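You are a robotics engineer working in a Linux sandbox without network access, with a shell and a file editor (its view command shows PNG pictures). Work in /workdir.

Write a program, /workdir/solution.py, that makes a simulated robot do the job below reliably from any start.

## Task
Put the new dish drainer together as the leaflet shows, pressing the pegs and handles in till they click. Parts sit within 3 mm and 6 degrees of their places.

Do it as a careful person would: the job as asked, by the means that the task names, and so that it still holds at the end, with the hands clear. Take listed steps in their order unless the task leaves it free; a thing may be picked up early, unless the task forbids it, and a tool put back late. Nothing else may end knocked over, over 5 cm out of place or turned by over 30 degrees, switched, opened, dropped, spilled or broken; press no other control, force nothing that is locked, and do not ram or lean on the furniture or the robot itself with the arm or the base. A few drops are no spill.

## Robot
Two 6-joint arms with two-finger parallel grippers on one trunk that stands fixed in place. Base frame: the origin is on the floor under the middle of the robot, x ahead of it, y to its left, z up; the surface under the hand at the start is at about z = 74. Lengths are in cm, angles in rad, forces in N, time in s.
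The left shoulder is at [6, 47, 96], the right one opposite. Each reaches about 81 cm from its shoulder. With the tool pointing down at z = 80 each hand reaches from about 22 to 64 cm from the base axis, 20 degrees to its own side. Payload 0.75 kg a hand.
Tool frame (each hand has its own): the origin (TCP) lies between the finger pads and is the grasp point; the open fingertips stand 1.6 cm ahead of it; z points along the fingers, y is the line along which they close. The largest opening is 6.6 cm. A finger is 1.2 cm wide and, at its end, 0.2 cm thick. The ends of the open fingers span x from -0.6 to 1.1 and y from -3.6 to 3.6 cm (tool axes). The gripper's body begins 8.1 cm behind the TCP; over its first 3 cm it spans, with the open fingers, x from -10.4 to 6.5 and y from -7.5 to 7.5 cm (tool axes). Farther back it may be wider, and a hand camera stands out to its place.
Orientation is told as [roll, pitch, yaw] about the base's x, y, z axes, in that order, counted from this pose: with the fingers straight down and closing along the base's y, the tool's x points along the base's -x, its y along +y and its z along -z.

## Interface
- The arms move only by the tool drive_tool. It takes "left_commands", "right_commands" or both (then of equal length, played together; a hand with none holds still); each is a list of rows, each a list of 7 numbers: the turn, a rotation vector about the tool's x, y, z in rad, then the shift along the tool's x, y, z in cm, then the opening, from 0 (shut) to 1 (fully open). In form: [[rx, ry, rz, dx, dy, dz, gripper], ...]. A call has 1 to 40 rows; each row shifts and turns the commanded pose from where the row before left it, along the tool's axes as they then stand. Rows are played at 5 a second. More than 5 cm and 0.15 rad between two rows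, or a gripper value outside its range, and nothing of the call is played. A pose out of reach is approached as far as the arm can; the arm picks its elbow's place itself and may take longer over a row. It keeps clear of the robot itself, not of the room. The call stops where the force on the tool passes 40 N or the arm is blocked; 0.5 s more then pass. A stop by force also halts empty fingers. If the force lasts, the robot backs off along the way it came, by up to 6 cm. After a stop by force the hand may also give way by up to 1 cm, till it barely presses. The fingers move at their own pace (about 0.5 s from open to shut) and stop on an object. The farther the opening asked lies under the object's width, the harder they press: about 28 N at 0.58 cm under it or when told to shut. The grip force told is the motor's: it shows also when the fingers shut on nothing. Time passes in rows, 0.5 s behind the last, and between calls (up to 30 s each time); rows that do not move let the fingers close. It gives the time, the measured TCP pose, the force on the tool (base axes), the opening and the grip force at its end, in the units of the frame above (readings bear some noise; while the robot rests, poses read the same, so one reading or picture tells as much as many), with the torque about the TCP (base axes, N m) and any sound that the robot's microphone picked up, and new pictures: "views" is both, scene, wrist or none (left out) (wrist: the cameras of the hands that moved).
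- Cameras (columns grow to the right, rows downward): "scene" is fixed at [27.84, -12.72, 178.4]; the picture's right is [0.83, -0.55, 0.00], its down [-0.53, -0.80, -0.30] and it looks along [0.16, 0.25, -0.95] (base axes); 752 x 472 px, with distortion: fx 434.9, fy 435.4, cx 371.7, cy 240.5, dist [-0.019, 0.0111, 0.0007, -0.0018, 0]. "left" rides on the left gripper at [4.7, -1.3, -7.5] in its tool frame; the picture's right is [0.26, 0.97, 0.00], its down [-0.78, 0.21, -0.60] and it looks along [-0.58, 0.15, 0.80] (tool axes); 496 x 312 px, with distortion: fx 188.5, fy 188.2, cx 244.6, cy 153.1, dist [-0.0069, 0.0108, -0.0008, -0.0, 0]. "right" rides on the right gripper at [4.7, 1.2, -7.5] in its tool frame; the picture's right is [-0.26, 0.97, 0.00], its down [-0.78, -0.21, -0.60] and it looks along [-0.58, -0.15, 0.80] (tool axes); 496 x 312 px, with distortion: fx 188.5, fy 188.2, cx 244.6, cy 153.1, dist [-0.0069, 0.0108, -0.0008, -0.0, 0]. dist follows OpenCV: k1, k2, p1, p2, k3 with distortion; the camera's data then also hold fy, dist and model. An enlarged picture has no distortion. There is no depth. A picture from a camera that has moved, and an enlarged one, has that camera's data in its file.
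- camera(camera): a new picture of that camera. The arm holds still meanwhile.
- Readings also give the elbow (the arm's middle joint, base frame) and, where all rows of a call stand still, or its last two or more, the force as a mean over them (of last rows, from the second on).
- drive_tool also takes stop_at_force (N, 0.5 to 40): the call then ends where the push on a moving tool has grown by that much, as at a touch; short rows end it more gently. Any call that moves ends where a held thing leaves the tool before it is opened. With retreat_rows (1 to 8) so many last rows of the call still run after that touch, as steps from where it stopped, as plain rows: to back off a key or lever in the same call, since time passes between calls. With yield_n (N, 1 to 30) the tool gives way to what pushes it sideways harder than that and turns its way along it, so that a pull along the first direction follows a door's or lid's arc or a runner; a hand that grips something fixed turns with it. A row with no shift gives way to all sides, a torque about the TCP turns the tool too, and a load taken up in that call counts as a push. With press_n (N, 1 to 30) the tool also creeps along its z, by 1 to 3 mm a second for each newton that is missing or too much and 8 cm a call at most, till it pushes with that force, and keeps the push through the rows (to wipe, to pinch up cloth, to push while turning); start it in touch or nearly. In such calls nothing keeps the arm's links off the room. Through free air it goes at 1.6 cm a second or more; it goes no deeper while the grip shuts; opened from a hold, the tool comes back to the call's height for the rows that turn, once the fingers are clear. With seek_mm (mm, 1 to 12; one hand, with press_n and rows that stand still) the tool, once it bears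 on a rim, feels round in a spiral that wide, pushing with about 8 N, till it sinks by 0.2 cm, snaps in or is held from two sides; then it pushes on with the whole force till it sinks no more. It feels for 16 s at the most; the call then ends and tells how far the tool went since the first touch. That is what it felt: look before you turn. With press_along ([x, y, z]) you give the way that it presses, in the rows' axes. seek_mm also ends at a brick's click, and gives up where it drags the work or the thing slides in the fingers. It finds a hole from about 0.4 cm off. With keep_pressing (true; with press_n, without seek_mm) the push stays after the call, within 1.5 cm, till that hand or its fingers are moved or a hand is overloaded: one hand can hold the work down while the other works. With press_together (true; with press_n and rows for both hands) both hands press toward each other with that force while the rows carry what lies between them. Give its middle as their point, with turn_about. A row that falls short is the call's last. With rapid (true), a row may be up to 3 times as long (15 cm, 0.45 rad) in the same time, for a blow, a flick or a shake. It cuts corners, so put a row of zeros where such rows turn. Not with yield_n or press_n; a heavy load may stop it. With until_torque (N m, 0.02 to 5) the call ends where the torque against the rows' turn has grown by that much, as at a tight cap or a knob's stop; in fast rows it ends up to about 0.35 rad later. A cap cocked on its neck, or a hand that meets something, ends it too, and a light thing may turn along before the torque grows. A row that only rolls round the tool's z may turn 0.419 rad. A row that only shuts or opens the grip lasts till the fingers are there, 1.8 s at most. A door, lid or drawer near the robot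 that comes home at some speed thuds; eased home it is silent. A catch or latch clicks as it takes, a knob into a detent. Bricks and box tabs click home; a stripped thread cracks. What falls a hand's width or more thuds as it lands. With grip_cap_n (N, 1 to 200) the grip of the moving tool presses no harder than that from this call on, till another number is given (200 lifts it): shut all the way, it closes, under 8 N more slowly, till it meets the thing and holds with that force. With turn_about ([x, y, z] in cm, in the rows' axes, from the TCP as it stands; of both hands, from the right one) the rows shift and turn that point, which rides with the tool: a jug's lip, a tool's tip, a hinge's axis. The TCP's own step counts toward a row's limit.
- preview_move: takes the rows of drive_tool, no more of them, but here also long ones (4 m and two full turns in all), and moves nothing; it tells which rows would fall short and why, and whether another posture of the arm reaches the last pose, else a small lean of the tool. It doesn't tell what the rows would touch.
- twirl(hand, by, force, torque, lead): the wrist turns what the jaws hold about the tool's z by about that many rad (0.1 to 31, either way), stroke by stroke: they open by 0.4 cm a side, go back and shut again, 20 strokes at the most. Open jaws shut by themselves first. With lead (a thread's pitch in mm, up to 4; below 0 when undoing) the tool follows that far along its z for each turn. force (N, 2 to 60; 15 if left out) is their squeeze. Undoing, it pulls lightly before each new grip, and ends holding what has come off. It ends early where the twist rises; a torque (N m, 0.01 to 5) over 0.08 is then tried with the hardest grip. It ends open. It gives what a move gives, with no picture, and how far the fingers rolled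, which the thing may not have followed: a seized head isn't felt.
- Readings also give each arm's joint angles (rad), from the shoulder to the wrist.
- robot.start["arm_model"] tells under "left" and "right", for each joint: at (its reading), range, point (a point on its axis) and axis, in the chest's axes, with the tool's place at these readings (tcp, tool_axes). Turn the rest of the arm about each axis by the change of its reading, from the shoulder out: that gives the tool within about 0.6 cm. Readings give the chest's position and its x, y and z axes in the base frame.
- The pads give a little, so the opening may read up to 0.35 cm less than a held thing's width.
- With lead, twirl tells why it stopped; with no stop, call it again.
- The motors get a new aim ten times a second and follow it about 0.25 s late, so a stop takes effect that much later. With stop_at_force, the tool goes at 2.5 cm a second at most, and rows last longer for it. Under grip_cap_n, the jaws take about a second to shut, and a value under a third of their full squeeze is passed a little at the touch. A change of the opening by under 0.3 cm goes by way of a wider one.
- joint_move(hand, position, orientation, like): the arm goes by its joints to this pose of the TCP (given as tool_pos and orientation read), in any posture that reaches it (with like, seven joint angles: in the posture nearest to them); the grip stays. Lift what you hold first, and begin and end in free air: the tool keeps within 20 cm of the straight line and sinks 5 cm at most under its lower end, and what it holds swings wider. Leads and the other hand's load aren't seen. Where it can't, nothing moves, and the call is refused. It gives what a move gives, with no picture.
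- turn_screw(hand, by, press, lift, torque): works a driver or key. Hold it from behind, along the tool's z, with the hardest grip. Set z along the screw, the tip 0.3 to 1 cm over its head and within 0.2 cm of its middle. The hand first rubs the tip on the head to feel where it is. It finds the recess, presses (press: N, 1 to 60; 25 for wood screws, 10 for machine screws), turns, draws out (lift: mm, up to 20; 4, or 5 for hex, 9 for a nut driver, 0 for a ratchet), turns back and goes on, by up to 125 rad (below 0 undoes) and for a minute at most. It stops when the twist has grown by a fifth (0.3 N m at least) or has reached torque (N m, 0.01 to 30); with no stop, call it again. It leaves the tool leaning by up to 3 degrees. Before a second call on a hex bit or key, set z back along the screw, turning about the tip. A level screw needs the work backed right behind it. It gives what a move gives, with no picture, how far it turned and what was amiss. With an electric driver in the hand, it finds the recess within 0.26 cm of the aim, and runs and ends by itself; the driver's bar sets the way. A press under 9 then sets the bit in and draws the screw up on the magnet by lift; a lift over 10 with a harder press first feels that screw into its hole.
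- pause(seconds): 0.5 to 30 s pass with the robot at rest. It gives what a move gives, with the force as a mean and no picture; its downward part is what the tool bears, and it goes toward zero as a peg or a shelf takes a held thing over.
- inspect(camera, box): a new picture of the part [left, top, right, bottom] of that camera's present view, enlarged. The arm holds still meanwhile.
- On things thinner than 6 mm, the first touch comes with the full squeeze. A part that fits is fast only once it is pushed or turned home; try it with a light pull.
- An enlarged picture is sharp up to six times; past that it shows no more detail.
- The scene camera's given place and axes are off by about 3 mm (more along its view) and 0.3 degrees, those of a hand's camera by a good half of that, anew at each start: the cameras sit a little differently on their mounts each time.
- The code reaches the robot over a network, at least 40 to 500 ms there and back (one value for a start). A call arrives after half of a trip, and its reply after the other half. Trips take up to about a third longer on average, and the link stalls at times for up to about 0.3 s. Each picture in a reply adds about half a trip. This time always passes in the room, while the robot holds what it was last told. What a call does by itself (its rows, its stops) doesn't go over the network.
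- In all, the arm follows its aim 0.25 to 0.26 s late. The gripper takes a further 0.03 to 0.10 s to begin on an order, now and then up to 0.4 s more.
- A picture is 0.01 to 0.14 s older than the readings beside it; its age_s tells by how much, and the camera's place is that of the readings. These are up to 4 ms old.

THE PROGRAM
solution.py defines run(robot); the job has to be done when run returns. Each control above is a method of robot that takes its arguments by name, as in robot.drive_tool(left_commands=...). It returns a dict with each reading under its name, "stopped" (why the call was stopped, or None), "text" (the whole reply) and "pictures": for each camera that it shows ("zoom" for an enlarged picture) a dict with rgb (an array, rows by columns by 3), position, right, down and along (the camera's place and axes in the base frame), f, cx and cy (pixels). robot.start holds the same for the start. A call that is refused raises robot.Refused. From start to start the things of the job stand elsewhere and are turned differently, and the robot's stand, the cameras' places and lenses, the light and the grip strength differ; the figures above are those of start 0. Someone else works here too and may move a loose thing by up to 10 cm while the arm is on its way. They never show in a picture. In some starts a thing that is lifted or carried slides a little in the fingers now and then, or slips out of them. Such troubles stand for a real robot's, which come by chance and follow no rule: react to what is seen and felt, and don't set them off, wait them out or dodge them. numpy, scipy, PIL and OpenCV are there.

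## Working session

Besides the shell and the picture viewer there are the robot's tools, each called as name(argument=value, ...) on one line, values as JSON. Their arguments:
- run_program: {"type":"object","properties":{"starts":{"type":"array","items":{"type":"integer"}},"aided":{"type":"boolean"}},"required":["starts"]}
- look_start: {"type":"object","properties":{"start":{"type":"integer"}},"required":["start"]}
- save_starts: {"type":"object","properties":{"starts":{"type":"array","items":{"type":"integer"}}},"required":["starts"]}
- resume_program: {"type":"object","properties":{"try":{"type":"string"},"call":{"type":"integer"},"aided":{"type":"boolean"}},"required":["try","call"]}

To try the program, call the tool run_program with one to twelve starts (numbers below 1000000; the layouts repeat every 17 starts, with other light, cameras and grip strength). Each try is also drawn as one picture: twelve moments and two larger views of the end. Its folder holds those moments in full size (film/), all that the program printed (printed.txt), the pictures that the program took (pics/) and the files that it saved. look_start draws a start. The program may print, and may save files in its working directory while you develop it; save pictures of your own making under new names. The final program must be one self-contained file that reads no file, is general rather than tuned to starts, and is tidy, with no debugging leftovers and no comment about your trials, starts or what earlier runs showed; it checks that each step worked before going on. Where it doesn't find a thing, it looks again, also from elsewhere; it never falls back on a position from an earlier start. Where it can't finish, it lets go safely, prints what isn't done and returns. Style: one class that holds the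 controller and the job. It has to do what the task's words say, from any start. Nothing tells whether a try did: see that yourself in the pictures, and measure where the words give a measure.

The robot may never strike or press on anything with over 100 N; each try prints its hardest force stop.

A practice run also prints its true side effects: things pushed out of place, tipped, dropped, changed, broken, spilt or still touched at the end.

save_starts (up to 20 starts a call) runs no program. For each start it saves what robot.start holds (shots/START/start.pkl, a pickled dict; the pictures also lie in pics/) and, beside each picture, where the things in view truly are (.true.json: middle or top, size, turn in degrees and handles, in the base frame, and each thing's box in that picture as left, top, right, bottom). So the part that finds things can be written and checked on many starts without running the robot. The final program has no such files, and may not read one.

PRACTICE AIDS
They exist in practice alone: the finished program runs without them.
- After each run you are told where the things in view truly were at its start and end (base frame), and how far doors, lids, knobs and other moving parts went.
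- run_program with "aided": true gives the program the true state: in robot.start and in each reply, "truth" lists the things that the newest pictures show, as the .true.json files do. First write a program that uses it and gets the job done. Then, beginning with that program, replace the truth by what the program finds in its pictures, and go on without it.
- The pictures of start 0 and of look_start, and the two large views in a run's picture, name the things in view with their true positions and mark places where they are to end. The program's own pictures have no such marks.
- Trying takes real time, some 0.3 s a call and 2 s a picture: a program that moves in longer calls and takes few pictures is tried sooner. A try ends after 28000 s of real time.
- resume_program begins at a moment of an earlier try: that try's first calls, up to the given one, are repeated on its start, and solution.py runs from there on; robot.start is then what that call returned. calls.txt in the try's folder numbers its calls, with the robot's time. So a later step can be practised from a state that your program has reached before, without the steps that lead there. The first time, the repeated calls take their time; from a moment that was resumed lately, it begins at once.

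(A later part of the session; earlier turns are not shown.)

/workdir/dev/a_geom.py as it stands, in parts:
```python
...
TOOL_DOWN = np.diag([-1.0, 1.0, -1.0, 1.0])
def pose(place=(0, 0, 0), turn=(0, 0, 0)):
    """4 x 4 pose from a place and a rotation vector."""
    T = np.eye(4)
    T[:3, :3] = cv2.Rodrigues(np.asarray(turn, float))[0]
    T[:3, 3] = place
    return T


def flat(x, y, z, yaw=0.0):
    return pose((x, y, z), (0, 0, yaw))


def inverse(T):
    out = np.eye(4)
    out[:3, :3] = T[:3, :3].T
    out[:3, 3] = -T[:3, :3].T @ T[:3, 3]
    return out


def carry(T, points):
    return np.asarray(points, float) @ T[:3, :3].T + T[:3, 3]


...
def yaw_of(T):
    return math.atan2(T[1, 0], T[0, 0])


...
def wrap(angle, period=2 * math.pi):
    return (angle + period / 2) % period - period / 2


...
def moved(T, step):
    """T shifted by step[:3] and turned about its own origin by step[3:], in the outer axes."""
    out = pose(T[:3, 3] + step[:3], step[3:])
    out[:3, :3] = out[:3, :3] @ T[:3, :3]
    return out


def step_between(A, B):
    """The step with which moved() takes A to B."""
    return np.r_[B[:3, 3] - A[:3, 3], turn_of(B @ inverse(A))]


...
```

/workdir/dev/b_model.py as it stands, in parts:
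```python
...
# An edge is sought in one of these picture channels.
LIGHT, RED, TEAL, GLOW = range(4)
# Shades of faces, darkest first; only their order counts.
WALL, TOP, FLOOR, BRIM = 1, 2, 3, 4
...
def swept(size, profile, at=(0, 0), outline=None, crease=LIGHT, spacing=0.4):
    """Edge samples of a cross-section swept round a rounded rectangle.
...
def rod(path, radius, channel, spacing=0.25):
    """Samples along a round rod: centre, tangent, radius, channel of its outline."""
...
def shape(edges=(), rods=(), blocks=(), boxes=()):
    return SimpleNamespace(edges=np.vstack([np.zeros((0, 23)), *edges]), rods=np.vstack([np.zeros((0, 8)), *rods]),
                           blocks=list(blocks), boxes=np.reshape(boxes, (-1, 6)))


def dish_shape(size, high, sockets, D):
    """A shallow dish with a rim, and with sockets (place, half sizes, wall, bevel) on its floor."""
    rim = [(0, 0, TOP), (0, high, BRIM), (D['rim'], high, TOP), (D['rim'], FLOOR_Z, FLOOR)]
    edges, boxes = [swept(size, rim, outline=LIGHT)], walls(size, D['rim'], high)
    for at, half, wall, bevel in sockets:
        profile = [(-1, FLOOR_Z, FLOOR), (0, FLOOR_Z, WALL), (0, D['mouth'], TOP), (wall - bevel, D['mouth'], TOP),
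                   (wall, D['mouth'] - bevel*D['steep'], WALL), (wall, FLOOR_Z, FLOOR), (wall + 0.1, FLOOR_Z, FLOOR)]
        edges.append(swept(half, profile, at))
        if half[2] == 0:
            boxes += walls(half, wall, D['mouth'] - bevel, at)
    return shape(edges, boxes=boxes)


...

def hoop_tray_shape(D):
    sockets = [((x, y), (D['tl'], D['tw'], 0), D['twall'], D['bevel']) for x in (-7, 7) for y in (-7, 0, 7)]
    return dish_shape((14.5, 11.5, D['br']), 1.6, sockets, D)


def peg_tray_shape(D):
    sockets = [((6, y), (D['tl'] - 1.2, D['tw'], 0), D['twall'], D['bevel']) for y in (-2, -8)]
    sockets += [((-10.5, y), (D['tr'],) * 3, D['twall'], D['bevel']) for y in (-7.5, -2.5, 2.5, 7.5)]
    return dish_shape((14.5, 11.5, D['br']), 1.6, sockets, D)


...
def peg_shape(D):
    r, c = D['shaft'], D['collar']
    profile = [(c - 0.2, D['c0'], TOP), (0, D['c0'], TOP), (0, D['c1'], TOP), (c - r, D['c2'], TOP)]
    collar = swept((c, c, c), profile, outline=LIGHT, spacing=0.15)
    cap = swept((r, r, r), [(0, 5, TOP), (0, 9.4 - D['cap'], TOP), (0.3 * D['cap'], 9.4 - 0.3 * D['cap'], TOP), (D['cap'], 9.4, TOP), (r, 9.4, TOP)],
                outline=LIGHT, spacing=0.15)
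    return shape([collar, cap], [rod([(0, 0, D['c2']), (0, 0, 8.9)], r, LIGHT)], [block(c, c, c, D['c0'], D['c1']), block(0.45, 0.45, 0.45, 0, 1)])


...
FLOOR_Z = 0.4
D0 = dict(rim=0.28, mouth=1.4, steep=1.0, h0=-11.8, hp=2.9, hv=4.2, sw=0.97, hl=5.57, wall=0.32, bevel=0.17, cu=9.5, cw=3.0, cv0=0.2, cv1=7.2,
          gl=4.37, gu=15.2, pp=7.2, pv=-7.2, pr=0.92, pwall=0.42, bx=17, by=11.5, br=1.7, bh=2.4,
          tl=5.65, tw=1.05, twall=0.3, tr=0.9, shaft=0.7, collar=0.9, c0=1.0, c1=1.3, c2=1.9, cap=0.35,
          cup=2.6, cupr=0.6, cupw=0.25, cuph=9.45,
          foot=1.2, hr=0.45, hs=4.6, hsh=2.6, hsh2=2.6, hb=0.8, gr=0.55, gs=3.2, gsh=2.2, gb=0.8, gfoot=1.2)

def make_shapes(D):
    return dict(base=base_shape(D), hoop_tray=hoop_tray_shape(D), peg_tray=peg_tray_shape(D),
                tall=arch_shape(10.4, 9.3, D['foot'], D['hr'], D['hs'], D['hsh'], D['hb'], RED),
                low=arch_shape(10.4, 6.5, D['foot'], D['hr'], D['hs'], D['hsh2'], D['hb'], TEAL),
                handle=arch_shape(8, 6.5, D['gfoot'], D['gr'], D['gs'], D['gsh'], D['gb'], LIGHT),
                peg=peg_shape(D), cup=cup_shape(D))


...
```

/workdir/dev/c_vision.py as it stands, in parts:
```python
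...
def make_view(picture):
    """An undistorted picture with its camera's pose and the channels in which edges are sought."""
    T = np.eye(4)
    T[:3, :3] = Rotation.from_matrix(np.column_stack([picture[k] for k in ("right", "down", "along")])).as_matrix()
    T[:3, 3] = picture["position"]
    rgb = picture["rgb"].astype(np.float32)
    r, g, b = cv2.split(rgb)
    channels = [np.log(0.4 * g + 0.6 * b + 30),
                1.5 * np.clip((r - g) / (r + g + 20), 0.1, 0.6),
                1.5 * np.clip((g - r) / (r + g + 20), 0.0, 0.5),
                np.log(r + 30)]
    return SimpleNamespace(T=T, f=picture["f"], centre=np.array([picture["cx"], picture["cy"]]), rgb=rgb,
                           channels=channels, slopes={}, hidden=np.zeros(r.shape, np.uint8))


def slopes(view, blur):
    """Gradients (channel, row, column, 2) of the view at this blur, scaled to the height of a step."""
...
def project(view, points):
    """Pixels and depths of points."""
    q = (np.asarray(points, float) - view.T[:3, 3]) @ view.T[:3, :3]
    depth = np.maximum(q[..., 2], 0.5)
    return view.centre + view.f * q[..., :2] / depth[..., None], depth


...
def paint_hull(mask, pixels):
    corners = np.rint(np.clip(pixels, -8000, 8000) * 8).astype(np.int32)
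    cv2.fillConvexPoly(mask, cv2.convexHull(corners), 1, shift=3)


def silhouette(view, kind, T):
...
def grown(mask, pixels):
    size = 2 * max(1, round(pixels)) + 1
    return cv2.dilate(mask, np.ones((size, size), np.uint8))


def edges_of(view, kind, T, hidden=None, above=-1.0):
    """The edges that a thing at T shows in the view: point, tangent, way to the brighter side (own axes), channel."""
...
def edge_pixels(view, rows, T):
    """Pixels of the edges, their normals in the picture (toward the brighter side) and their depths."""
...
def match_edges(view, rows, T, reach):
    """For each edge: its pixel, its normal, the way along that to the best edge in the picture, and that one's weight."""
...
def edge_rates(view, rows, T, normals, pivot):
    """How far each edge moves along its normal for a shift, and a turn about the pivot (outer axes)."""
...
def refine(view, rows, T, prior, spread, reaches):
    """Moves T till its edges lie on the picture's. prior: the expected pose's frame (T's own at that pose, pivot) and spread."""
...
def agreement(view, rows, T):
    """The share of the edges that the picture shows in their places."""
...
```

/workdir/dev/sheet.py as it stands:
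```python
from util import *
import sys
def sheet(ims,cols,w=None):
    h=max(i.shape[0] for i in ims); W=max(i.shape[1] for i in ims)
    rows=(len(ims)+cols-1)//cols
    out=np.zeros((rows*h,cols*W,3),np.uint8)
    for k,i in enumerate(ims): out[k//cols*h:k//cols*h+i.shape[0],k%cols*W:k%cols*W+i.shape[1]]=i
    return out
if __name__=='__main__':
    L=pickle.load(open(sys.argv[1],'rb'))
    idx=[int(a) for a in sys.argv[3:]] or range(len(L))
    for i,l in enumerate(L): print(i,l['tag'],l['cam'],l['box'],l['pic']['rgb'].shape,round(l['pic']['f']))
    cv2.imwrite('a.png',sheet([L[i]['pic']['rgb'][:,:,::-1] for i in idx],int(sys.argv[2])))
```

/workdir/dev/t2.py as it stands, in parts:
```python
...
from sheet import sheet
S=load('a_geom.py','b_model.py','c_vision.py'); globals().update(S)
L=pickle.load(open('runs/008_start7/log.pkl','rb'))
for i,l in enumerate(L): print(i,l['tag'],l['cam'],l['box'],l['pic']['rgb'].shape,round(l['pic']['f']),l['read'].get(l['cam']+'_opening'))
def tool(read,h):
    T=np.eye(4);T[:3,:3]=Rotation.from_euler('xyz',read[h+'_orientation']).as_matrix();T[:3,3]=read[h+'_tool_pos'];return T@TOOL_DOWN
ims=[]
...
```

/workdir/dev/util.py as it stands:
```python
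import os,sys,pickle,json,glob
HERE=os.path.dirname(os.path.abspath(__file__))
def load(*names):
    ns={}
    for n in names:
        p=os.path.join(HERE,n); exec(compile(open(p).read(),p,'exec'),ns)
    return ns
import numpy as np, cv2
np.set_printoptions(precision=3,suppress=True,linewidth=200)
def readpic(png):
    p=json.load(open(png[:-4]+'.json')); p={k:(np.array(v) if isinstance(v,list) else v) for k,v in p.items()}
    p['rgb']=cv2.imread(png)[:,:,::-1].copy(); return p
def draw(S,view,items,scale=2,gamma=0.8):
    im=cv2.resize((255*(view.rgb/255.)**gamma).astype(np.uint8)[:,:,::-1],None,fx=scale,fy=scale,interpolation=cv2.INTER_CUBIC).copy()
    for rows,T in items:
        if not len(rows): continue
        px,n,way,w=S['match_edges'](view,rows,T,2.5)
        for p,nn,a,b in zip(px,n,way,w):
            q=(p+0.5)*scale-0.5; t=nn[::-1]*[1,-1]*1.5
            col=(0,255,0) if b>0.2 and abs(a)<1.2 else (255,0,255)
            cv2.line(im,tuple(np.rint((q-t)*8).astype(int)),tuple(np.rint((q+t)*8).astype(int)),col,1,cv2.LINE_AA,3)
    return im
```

View /workdir/a.png

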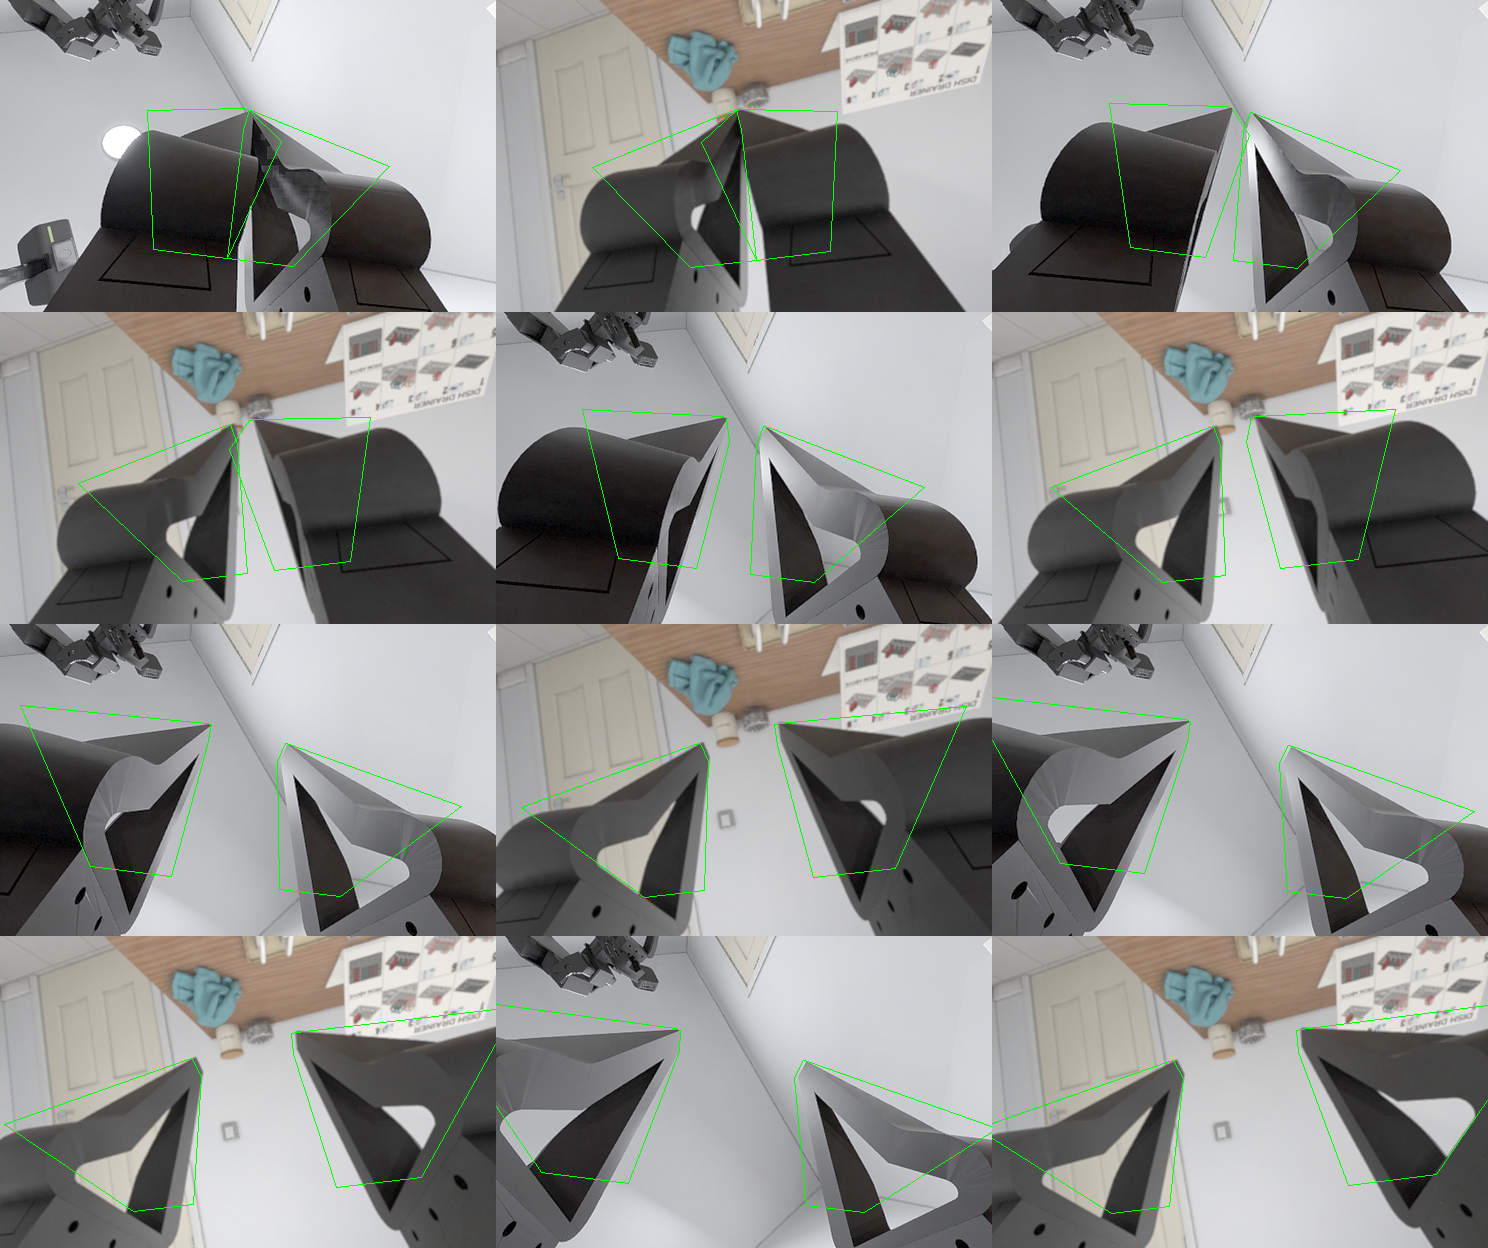

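```bash
cd /workdir; cat >> dev/c_vision.py <<'E'
def hide_fingers(view, tool, opening):
    """Marks the pixels of a hand's view that its own fingers cover."""
    wedge = [(x, y, z) for z, xs, ys in ((1.65, (-0.4, 0.9), (0, 0.3)), (-4.4, (-2.6, 2.7), (0, 2.2))) for x in xs for y in ys]
    root = [(x, y, z) for z, xs in ((-4.0, (-3.0, 2.5)), (-5.0, (-3.0, 2.9)), (-6.6, (-3.0, 2.3))) for x in xs for y in (0, 4.4)]
    for side in (-1, 1):
        for corners in (wedge, root):
            paint_hull(view.hidden, project(view, carry(tool, (np.array(corners) + [0, opening / 2, 0]) * [1, side, 1]))[0])
    view.hidden = grown(view.hidden, 2)


def grid(*axes):
    return np.stack(np.meshgrid(*axes, indexing="ij"), -1).reshape(-1, len(axes))


def span(reach, step):
    count = math.floor(reach / step + 0.5)
    return np.arange(-count, count + 1) * step


def likely_steps(view, rows, T, pivot, steps, slack, count):
    """Those few of the steps (shift, turn about the pivot) that best lay the edges within slack pixels of the picture's."""
    rows = rows[np.random.default_rng(0).permutation(len(rows))[:260]]
    _, normals, _ = edge_pixels(view, rows, T)
    sectors = np.rint(np.arctan2(normals[:, 1], normals[:, 0]) * 8 / math.pi).astype(int) % 16
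    kinds, index = np.unique(rows[:, 9].astype(int) * 16 + sectors, return_inverse=True)
    maps = []
    for kind in kinds:
        slope = slopes(view, 1.3)[kind // 16]
        rise = slope @ np.float32([math.cos(kind * math.pi / 8), math.sin(kind * math.pi / 8)])
        fit = np.clip((rise - 0.04) / 0.2, 0, 1) * (rise > 0.92 * cv2.magnitude(slope[..., 0].copy(), slope[..., 1].copy()))
        fit = cv2.GaussianBlur(cv2.dilate(fit, np.ones((2 * slack - 1,) * 2, np.uint8)), (0, 0), slack / 2)
        fit -= 0.7 * cv2.blur(fit, (10 * slack + 1,) * 2)
        maps.append(cv2.copyMakeBorder(np.where(view.hidden > 0, np.float32(0), fit), 1, 1, 1, 1, cv2.BORDER_CONSTANT, value=0))
    maps, arms, scores = np.array(maps), (carry(T, rows[:, :3]) - pivot).astype(np.float32), []
    for chunk in np.array_split(steps, len(steps) // 1500 + 1):
        turns = (view.T[:3, :3].T @ Rotation.from_rotvec(chunk[:, 3:]).as_matrix()).astype(np.float32)
        q = turns @ arms.T + ((pivot + chunk[:, :3] - view.T[:3, 3]) @ view.T[:3, :3]).astype(np.float32)[:, :, None]
        scale = view.f / np.maximum(q[:, 2], 0.5)
        x = np.clip(q[:, 0] * scale + view.centre[0] + 1.5, 0, maps.shape[2] - 1).astype(np.int32)
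        y = np.clip(q[:, 1] * scale + view.centre[1] + 1.5, 0, maps.shape[1] - 1).astype(np.int32)
        scores.append(maps[index, y, x].mean(1))
    scores, best = np.concatenate(scores), []
    middle = arms[:: max(1, len(arms) // 6)]
    places = steps[:, None, :3] + np.cross(steps[:, None, 3:], middle)
    apart = 4 * slack * np.linalg.norm(middle.mean(0) + pivot - view.T[:3, 3]) / view.f
    for _ in range(count):
        k = int(np.argmax(scores))
        best.append(steps[k])
        scores[np.linalg.norm(places - places[k], axis=2).max(1) < apart] = -9
    return best


def about(pivot, step):
    """The motion that turns about the pivot and shifts, as a pose."""
    return pose(pivot + step[:3], step[3:]) @ pose(-pivot)


E
cat > dev/cal0.py <<'E'
# initial poses of things in calibration pictures
from util import *
from sheet import sheet
S=load('a_geom.py','b_model.py','c_vision.py'); globals().update(S)
import time
def tool(read,h):
    T=np.eye(4);T[:3,:3]=Rotation.from_euler('xyz',read[h+'_orientation']).as_matrix();T[:3,3]=read[h+'_tool_pos'];return T@TOOL_DOWN
KIND={'drainer base':'base','tall plate hoop':'tall','low plate hoop':'low','cutlery cup':'cup','tumbler peg':'peg','drainer handle':'handle'}
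def things(truth):
    out=[]
    for t in truth:
        if t['name'] not in KIND: continue
        k=KIND[t['name']]
        out.append((k,flat(*t['centre'][:2],t['foot_top_z'][0],np.radians(t['yaw']+(90 if k in('tall','low','handle') else 0)))))
    H=[T for k,T in out if k in('tall','low')]
    if len(H)==6: out.append(('hoop_tray',flat(*np.mean([T[:2,3] for T in H],0),74,wrap(yaw_of(H[0]),np.pi))))
    P=[T for k,T in out if k=='peg']; G=[T for k,T in out if k=='handle']
    if len(P)==4 and G:
        a=wrap(yaw_of(G[0]),np.pi); out.append(('peg_tray',flat(*np.mean([T[:2,3] for T in P],0),74,a)@pose((10.5,0,0))))
    return out
def viewof(l):
    v=make_view(l['pic'])
    if l['cam']!='scene': hide_fingers(v,tool(l['read'],l['cam']),l['read'][l['cam']+'_opening'])
    return v
def group_rows(v,items,A):
    # rows of all items in the frame of the anchor A (world poses)
    sil=[silhouette(v,k,T) for k,T in items]; out=[]
    for i,(k,T) in enumerate(items):
        hid=np.zeros_like(v.hidden)
        for j,(k2,T2) in enumerate(items):
            if j!=i and (k in('base','hoop_tray','peg_tray') or np.linalg.norm(T2[:3,3]-v.T[:3,3])<np.linalg.norm(T[:3,3]-v.T[:3,3])): hid|=sil[j]
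        r=edges_of(v,k,T,hid).copy(); X=inverse(A)@T
        r[:,:3]=carry(X,r[:,:3]); r[:,3:6]=r[:,3:6]@X[:3,:3].T; r[:,6:9]=r[:,6:9]@X[:3,:3].T
        out.append(r)
    return np.vstack(out)
GROUP={'base':['base'],'wbase':['base'],'hoops':['hoop_tray','tall','low'],'whoops':['hoop_tray','tall','low'],'pegs':['peg_tray','peg','handle'],'pegz':['peg_tray','peg','handle'],'handlez':['peg_tray','peg','handle'],'wpegs':['peg_tray','peg','handle'],'cup':['cup']}
if __name__=='__main__':
  data=[];ims=[]
  for st in (1,6,9,13):
    L=pickle.load(open(f'runs/009_start{st}/log.pkl','rb'))
    W=things(L[0]['truth'])
    for l in L[1:]:
        v=viewof(l); items=[(k,T) for k,T in W if k in GROUP[l['tag']]]
        I=np.eye(4); eye=v.T[:3,3]; t0=time.time()
        rows=group_rows(v,items,I)
        if l['cam']=='scene':
            steps=grid([0],[0],[0],span(.012,.0015),span(.012,.0015),[0]); spread=[.4,.4,.6,.01,.01,.01]
        else:
            steps=grid([0],[0],[0],span(.13,.013),span(.13,.013),span(.12,.03)); spread=[1.5,1.5,1.5,.08,.08,.08]
        res=[]
        for s in likely_steps(v,rows,I,eye,steps,4,3):
            E=about(eye,s)
            for reaches in([10,7,5],[4,3,2]):
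                rows=group_rows(v,[(k,E@T) for k,T in items],E)
                E=refine(v,rows,E,(I,pose(eye)),spread,reaches)
            res.append((agreement(v,rows,E),E,rows))
        a,E,rows=max(res,key=lambda r:r[0])
        print(st,l['tag'],[round(r[0],2) for r in res],len(rows),step_between(pose(eye),E@pose(eye))*[1,1,1,57.3,57.3,57.3],round(time.time()-t0,2))
        data.append(dict(st=st,l=l,items=[(k,E@T) for k,T in items],a=a))
        if l['cam']!='scene' and st in(1,9): ims.append(draw(S,v,[(rows,E)],1))
  pickle.dump(data,open('dev/cal.pkl','wb'))
  cv2.imwrite('a.png',sheet(ims,3))
E
python dev/cal0.py
```

```text
1 base [0.54, 0.34, 0.33] 2435 [-0.051  0.179  0.025 -0.155  0.115 -0.274] 0.76
1 hoops [0.38, 0.25, 0.16] 1884 [-0.221 -0.538  0.336 -0.027  0.056 -0.073] 1.32
1 pegs [0.46, 0.35, 0.3] 1169 [ 0.303  0.01  -0.394 -0.029  0.222 -0.123] 0.36
1 pegz [0.27, 0.19, 0.13] 746 [ 0.063  0.39  -0.255 -0.272  0.058 -0.256] 0.34
1 handlez [0.38, 0.3, 0.25] 481 [-0.091 -0.264 -0.049  0.266  0.231 -0.259] 0.31
1 cup [0.86, 0.42, 0.86] 364 [ 0.41   0.081 -0.757  0.022  0.085 -0.041] 0.47
1 cup [0.87, 0.87, 0.87] 340 [ 0.319  0.121 -0.477 -0.027  0.096 -0.131] 0.31
1 wbase [0.58, 0.58, 0.58] 688 [ 0.188 -0.156 -0.007  1.221  0.607  0.796] 0.19
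1 wbase [0.57, 0.34, 0.34] 881 [ 0.234 -0.345  0.189  1.94   1.17   0.632] 0.23
1 wbase [0.65, 0.65, 0.38] 422 [ 0.083  0.348 -0.007  0.669  0.039  0.676] 0.19
1 whoops [0.43, 0.37, 0.39] 1205 [-0.94  -0.532 -0.529  1.814 -1.601  0.891] 0.4
1 whoops [0.5, 0.36, 0.3] 798 [-0.277  0.225 -0.582 -0.059 -0.425  0.66 ] 0.4
1 wpegs [0.57, 0.57, 0.57] 646 [ 0.636  0.345 -0.522 -3.525 -1.168  3.72 ] 0.28
1 wpegs [0.6, 0.59, 0.46] 460 [-0.555  0.351 -0.694 -3.962 -2.498  2.495] 0.26
6 base [0.56, 0.36, 0.34] 2452 [ 0.466  0.197 -0.508 -0.116 -0.101 -0.67 ] 0.46
6 hoops [0.49, 0.34, 0.34] 1818 [ 0.242 -0.17  -0.415  0.087 -0.021 -0.618] 0.58
6 pegs [0.3, 0.18, 0.21] 1188 [ 0.05  -0.243 -0.465 -0.062 -0.004 -0.275] 0.29
6 pegz [0.13, 0.1, 0.1] 847 [-0.049  0.012  0.117 -0.145  0.145 -0.188] 0.3
6 handlez [0.29, 0.25, 0.21] 582 [-0.023 -0.025 -0.136 -0.133  0.071 -0.297] 0.34
6 cup [0.9, 0.9, 0.9] 225 [ 0.411 -0.386 -0.691 -0.118 -0.07  -0.36 ] 0.28
6 cup [0.12, 0.09, 0.08] 230 [-0.026 -0.032  0.05  -0.163  0.059 -0.137] 0.29
6 wbase [0.66, 0.33, 0.67] 403 [-0.414  0.113 -0.277 -3.223 -2.011  0.075] 0.2
6 wbase [0.56, 0.39, 0.57] 1011 [ 0.468 -0.252  0.252 -2.575 -0.337  0.352] 0.26
6 wbase [0.62, 0.39, 0.62] 659 [ 0.212 -0.709 -0.116 -1.665 -1.106  0.195] 0.21
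6 whoops [0.57, 0.42, 0.39] 962 [-0.752  0.004 -1.057 -1.051 -4.25   0.683] 0.42
6 whoops [0.5, 0.43, 0.5] 785 [-0.523  1.081 -0.832 -3.045 -3.308 -0.466] 0.44
6 wpegs [0.66, 0.66, 0.2] 569 [ 0.124  0.217 -0.116  1.362 -0.494  2.671] 0.26
6 wpegs [0.6, 0.52, 0.47] 427 [ 0.587 -0.15  -0.032  1.551  0.211  2.691] 0.22
9 base [0.57, 0.33, 0.38] 2238 [-0.077  0.006 -1.09   0.207 -0.256  0.691] 1.07
9 hoops [0.45, 0.27, 0.33] 1978 [ 0.646  0.005 -0.927  0.232  0.011  0.75 ] 1.5
9 pegs [0.63, 0.35, 0.36] 1214 [-0.076 -0.211 -1.101  0.454 -0.214  0.336] 0.34
9 pegz [0.55, 0.52, 0.2] 628 [-0.196 -0.345 -0.857  0.55  -0.265  0.322] 0.32
9 handlez [0.46, 0.39, 0.35] 567 [ 0.079  0.072 -0.247  0.459 -0.024  0.251] 0.3
9 cup [0.89, 0.42, 0.4] 158 [ 0.024  0.344 -0.659  0.194 -0.237 -0.115] 0.31
9 cup [0.75, 0.65, 0.65] 222 [ 0.122  0.086 -0.185  0.441 -0.039  0.355] 0.55
9 wbase [0.64, 0.64, 0.64] 532 [ 0.723  0.372  0.388  2.586  2.88  -2.36 ] 0.17
9 wbase [0.6, 0.39, 0.54] 1313 [ 1.075  0.547  0.57   3.398  3.482 -2.383] 0.23
9 wbase [0.61, 0.38, 0.46] 827 [ 1.015  0.496  0.607  2.78   3.694 -2.574] 0.19
9 whoops [0.54, 0.5, 0.38] 1129 [ 0.446  0.301  0.066  0.869  3.72  -2.694] 0.35
9 whoops [0.49, 0.47, 0.36] 792 [ 0.397  0.618 -0.363  0.596  3.64  -2.322] 0.34
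9 wpegs [0.58, 0.47, 0.41] 656 [-0.404  0.154 -0.161  4.467  1.599 -4.341] 0.25
9 wpegs [0.63, 0.59, 0.51] 405 [-2.133 -0.138 -0.794  5.08  -3.472 -3.932] 0.26
13 base [0.63, 0.4, 0.4] 2412 [ 0.089 -0.273 -0.224  0.117 -0.068 -0.195] 0.36
13 hoops [0.57, 0.41, 0.47] 1623 [ 0.253 -0.732 -0.558  0.281  0.016  0.179] 0.45
13 pegs [0.47, 0.23, 0.23] 1183 [ 0.257  0.026 -0.245 -0.07   0.257  0.222] 0.35
13 pegz [0.43, 0.21, 0.18] 668 [-0.511  0.132  0.088  0.008 -0.162  0.178] 0.31
13 handlez [0.24, 0.2, 0.17] 564 [-0.045  0.049 -0.109  0.006  0.023 -0.016] 0.3
13 cup [0.88, 0.88, 0.28] 327 [ 0.285 -0.387 -1.2   -0.028 -0.219 -0.262] 0.79
13 cup [0.9, 0.31, 0.3] 336 [ 0.322 -0.399 -1.134  0.007 -0.211 -0.307] 0.29
13 wbase [0.68, 0.68, 0.68] 463 [-0.309 -0.007  0.303 -1.707 -0.018  1.126] 0.17
13 wbase [0.58, 0.35, 0.58] 1041 [ 0.364 -0.015  0.684 -1.28   2.052  1.141] 0.22
13 wbase [0.63, 0.41, 0.48] 737 [ 0.207 -0.203  0.369 -0.667  1.201  1.19 ] 0.18
13 whoops [0.5, 0.38, 0.48] 1073 [-0.429 -0.11  -0.268 -1.456 -0.89   1.652] 0.37
13 whoops [0.48, 0.48, 0.45] 751 [-0.231  0.297 -0.346 -2.082 -0.848  1.176] 0.34
13 wpegs [0.67, 0.67, 0.66] 610 [ 0.431  0.176 -0.236 -0.496  0.614 -0.663] 0.24
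13 wpegs [0.57, 0.44, 0.43] 474 [ 0.621 -0.187 -0.245  0.449  1.111 -0.619] 0.23
```

View /workdir/a.png

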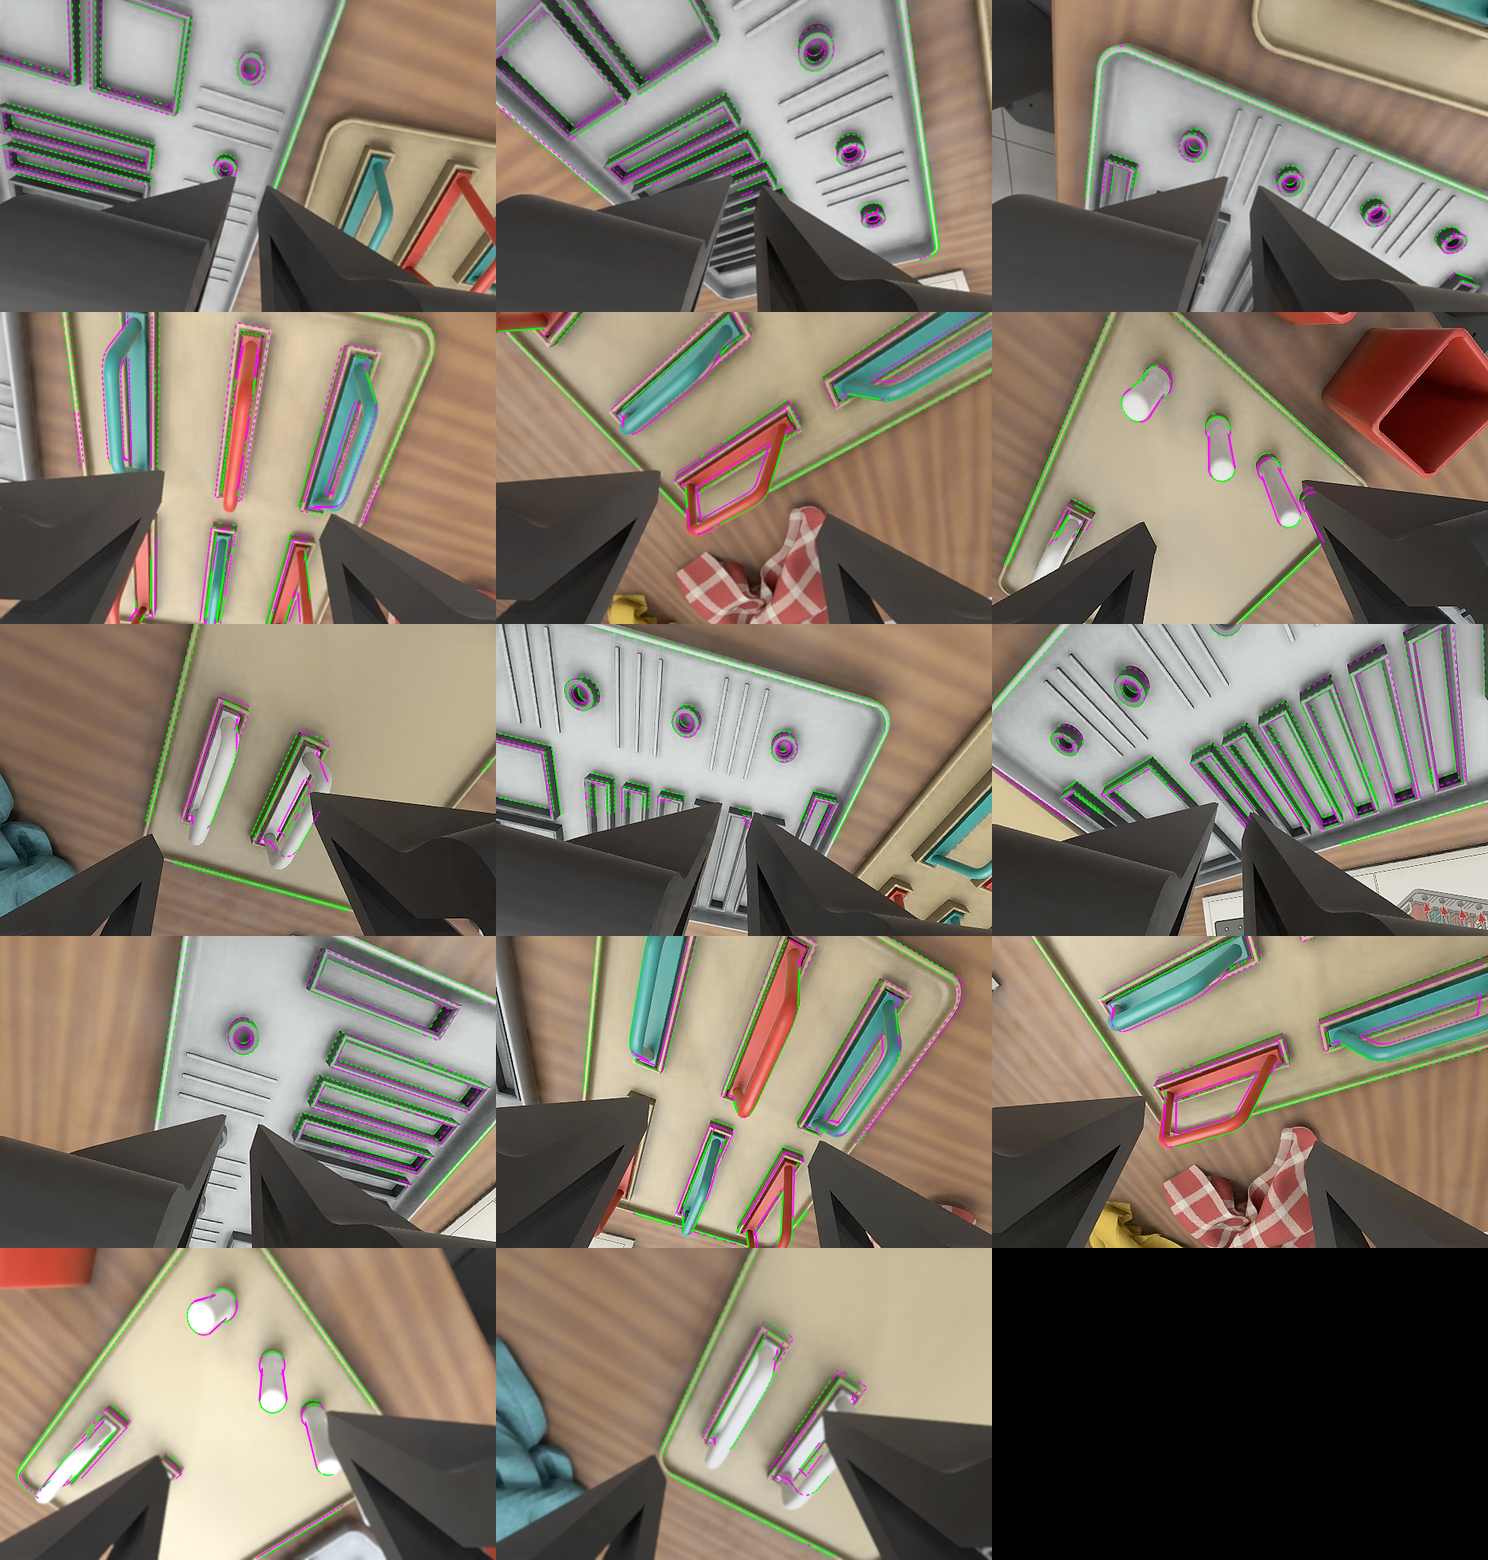

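```bash
cd /workdir; python - <<'E'
import re
p='dev/b_model.py'; s=open(p).read()
s=s.replace("LIGHT, RED, TEAL, GLOW = range(4)","LIGHT, RED, TEAL, GLOW, PALE = range(5)")
s=s.replace("collar = swept((c, c, c), profile, outline=LIGHT, spacing=0.15)","collar = swept((c, c, c), profile, outline=PALE, spacing=0.15)")
s=s.replace("                outline=LIGHT, spacing=0.15)\n    return shape([collar, cap], [rod([(0, 0, D['c2']), (0, 0, 8.9)], r, LIGHT)]","                outline=PALE, spacing=0.15)\n    return shape([collar, cap], [rod([(0, 0, D['c2']), (0, 0, 8.9)], r, PALE)]")
s=s.replace("D['gb'], LIGHT)","D['gb'], PALE)")
s=s.replace("def dish_shape(size, high, sockets, D):","def dish_shape(size, high, sockets, D, pre=''):")
s=s.replace("for at, half, wall, bevel in sockets:\n","for at, half, wall, bevel in sockets:\n        D=dict(D,mouth=D0_[pre+('pmouth' if half[2] else 'mouth')])\n")
s=s.replace("    rim = [(0, 0, TOP)","    D0_=D\n    rim = [(0, 0, TOP)")
s=s.replace("return dish_shape((14.5, 11.5, D['br']), 1.6, sockets, D)","return dish_shape((D['tx'], D['ty'], D['tbr']), D['th'], sockets, D, 't')")
s=s.replace("mouth=1.4,","mouth=1.7, pmouth=1.7, tmouth=1.7, tpmouth=1.7, tx=14.5, ty=11.5, tbr=1.7, th=1.6, tl2=4.45,")
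s=s.replace("D['tl'] - 1.2","D['tl2']")
s=s.replace("c0=1.0, c1=1.3, c2=1.9","c0=1.3, c1=1.6, c2=2.2").replace("foot=1.2, hr=0.45","foot=1.1, hr=0.4").replace("gsh=2.2","gsh=2.7")
open(p,'w').write(s)
p='dev/c_vision.py'; s=open(p).read()
s=s.replace("np.log(r + 30)]","np.log(r + 30),\n                2 * np.log(b + 30) - np.log(r + 30)]")
open(p,'w').write(s)
E
cat > dev/cal1.py <<'E'
from cal0 import *
import cal0
data=pickle.load(open('dev/cal.pkl','rb'))
data=[d for d in data if d['a']>0.2]
D=dict(S['D0'])
if os.path.exists('dev/D.json') and 'fresh' not in sys.argv: D.update(json.load(open('dev/D.json')))
FIX={'bx','by','steep','bevel','tx','ty','hb','gb','cup'}
FIX-=set(sys.argv)
names=[k for k in D if k not in FIX]
for d in data: d['v']=viewof(d['l']); d['off']=[np.zeros(3) for _ in d['items']]
def rows_for(v,items,i,hid): return edges_of(v,items[i][0],items[i][1],hid)
def setD(D): S['SHAPES']=make_shapes(D)
for it,reach in enumerate([5,4,3,3,2.5,2.5]):
    setD(D); base=S['SHAPES']
    alt={}
    for n in names:
        sh=make_shapes(dict(D,**{n:D[n]+1e-5}))
        alt[n]={k:sh[k] for k in sh if sh[k].edges.shape!=base[k].edges.shape or sh[k].rods.shape!=base[k].rods.shape or np.abs(sh[k].edges-base[k].edges).max()>0 or (len(sh[k].rods) and np.abs(sh[k].rods-base[k].rods).max()>0)}
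    H=np.eye(len(names))*4.;g=np.zeros(len(names)); back=[];ag={}
    for d in data:
        v=d['v'];items=d['items'];eye=v.T[:3,3];S['SHAPES']=base
        sil=[silhouette(v,k,T) for k,T in items]; m=6+3*len(items); J=[];A=[];R=[];Wt=[]
        for i,(k,T) in enumerate(items):
            hid=np.zeros_like(v.hidden);S['SHAPES']=base
            for j,(k2,T2) in enumerate(items):
                if j!=i and (k in('base','hoop_tray','peg_tray') or (k2 not in('hoop_tray','peg_tray') and np.linalg.norm(T2[:3,3]-eye)<np.linalg.norm(T[:3,3]-eye))): hid|=sil[j]
            rows=edges_of(v,k,T,hid,above=1.0 if k in('tall','low','handle','peg') else -1)
            if len(rows)<10: continue
            ag.setdefault(k,[]).append(agreement(v,rows,T))
            px,nr,way,w=match_edges(v,rows,T,reach)
            rate=edge_rates(v,rows,T,nr,eye); own=edge_rates(v,rows,T,nr,T[:3,3])
            j=np.zeros((len(rows),m)); j[:,:6]=rate; j[:,6+3*i:9+3*i]=own[:,[0,1,5]]
            a=np.zeros((len(rows),len(names)))
            for c,n in enumerate(names):
                if k in alt[n]:
                    S['SHAPES']=dict(base,**{k:alt[n][k]}); r2=edges_of(v,k,T,hid,above=1.0 if k in('tall','low','handle','peg') else -1)
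                    if r2.shape==rows.shape: a[:,c]=((project(v,carry(T,r2[:,:3]))[0]-px)*nr).sum(1)/1e-5
            J.append(j);A.append(a);R.append(way);Wt.append(w/(1+(way/(reach/2.5))**2)**2)
        if not J: back.append(None);continue
        J,A,R,Wt=np.vstack(J),np.vstack(A),np.concatenate(R),np.concatenate(Wt)/4
        P=np.diag(1/np.array([.5,.5,.5,.02,.02,.02]+[.05,.05,.01]*len(items))**2)
        off=np.r_[np.zeros(6),np.concatenate(d['off'])]
        Hjj=J.T*Wt@J+P; Hja=J.T*Wt@A; gj=J.T*Wt@R-P@off; X=np.linalg.solve(Hjj,np.c_[Hja,gj])
        H+=A.T*Wt@A-Hja.T@X[:,:-1]; g+=A.T*Wt@R-Hja.T@X[:,-1]; back.append(X)
    dD=np.linalg.solve(H,g)
    for n,x in zip(names,dD): D[n]+=x
    for d,X in zip(data,back):
        if X is None: continue
        s=X[:,-1]-X[:,:-1]@dD; E=about(d['v'].T[:3,3],s[:6])
        for i,(k,T) in enumerate(d['items']):
            o=s[6+3*i:9+3*i]; d['off'][i]=d['off'][i]+o; d['items'][i]=(k,E@moved(T,np.array([o[0],o[1],0,0,0,o[2]])))
    print(it,{k:round(float(np.mean(a)),2) for k,a in ag.items()},flush=True)
print({k:round(float(x),3) for k,x in D.items()})
json.dump({k:float(x) for k,x in D.items()},open('dev/D.json','w'))
for d in data: d.pop('v')
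pickle.dump(data,open('dev/cal.pkl','wb'))
E
time python dev/cal1.py
```

```text
0 {'base': 0.64, 'tall': 0.46, 'low': 0.41, 'hoop_tray': 0.6, 'peg': 0.47, 'handle': 0.33, 'peg_tray': 0.65, 'cup': 0.87}
1 {'base': 0.72, 'tall': 0.79, 'low': 0.77, 'hoop_tray': 0.82, 'peg': 0.64, 'handle': 0.53, 'peg_tray': 0.76, 'cup': 0.9}
2 {'base': 0.74, 'tall': 0.85, 'low': 0.85, 'hoop_tray': 0.82, 'peg': 0.67, 'handle': 0.65, 'peg_tray': 0.8, 'cup': 0.9}
3 {'base': 0.74, 'tall': 0.86, 'low': 0.87, 'hoop_tray': 0.83, 'peg': 0.67, 'handle': 0.69, 'peg_tray': 0.81, 'cup': 0.9}
4 {'base': 0.74, 'tall': 0.86, 'low': 0.87, 'hoop_tray': 0.85, 'peg': 0.65, 'handle': 0.71, 'peg_tray': 0.82, 'cup': 0.9}
5 {'base': 0.74, 'tall': 0.86, 'low': 0.87, 'hoop_tray': 0.85, 'peg': 0.65, 'handle': 0.72, 'peg_tray': 0.82, 'cup': 0.9}
{'rim': 0.266, 'mouth': 1.624, 'pmouth': 1.598, 'tmouth': 1.474, 'tpmouth': 1.7, 'tx': 14.5, 'ty': 11.5, 'tbr': 1.845, 'th': 1.281, 'tl2': 4.454, 'steep': 1.0, 'h0': -11.81, 'hp': 2.905, 'hv': 4.204, 'sw': 1.011, 'hl': 5.616, 'wall': 0.378, 'bevel': 0.17, 'cu': 9.524, 'cw': 3.017, 'cv0': 0.21, 'cv1': 7.215, 'gl': 4.411, 'gu': 15.219, 'pp': 7.208, 'pv': -7.205, 'pr': 0.95, 'pwall': 0.375, 'bx': 17.0, 'by': 11.5, 'br': 1.625, 'bh': 2.218, 'tl': 5.68, 'tw': 1.059, 'twall': 0.068, 'tr': 0.934, 'shaft': 0.655, 'collar': 0.883, 'c0': 1.259, 'c1': 1.739, 'c2': 2.2, 'cap': 0.248, 'cup': 2.6, 'cupr': 0.591, 'cupw': 0.249, 'cuph': 9.466, 'foot': 1.439, 'hr': 0.353, 'hs': 4.562, 'hsh': 2.786, 'hsh2': 2.761, 'hb': 0.8, 'gr': 0.494, 'gs': 3.408, 'gsh': 3.046, 'gb': 0.8, 'gfoot': 1.503}
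real	1m46.155s
user	1m34.348s
sys	0m34.793s
```

```bash
cd /workdir; cat > dev/cal2.py <<'E'
from cal0 import *
data=pickle.load(open('dev/cal.pkl','rb'))
D=dict(S['D0']); D.update(json.load(open('dev/D.json'))); S['SHAPES']=make_shapes(D)
ims=[]
for a in sys.argv[1:]:
    st,tag,k,x0,y0=a.split(',')
    d=[d for d in data if d['st']==int(st) and d['l']['tag']==tag][int(k)]
    v=viewof(d['l']); rows=group_rows(v,d['items'],np.eye(4)); rows=rows[rows[:,2]>-99]
    im=draw(S,v,[(rows,np.eye(4))],3); x0,y0=3*int(x0),3*int(y0)
    ims.append(im[y0:y0+600,x0:x0+750])
cv2.imwrite('a.png',sheet(ims,2))
E
python dev/cal2.py 1,pegz,0,150,20 1,handlez,0,300,200 1,hoops,0,200,200 9,wbase,1,60,0 1,wpegs,0,80,20 9,whoops,0,200,0
```

```text
(no output)
```

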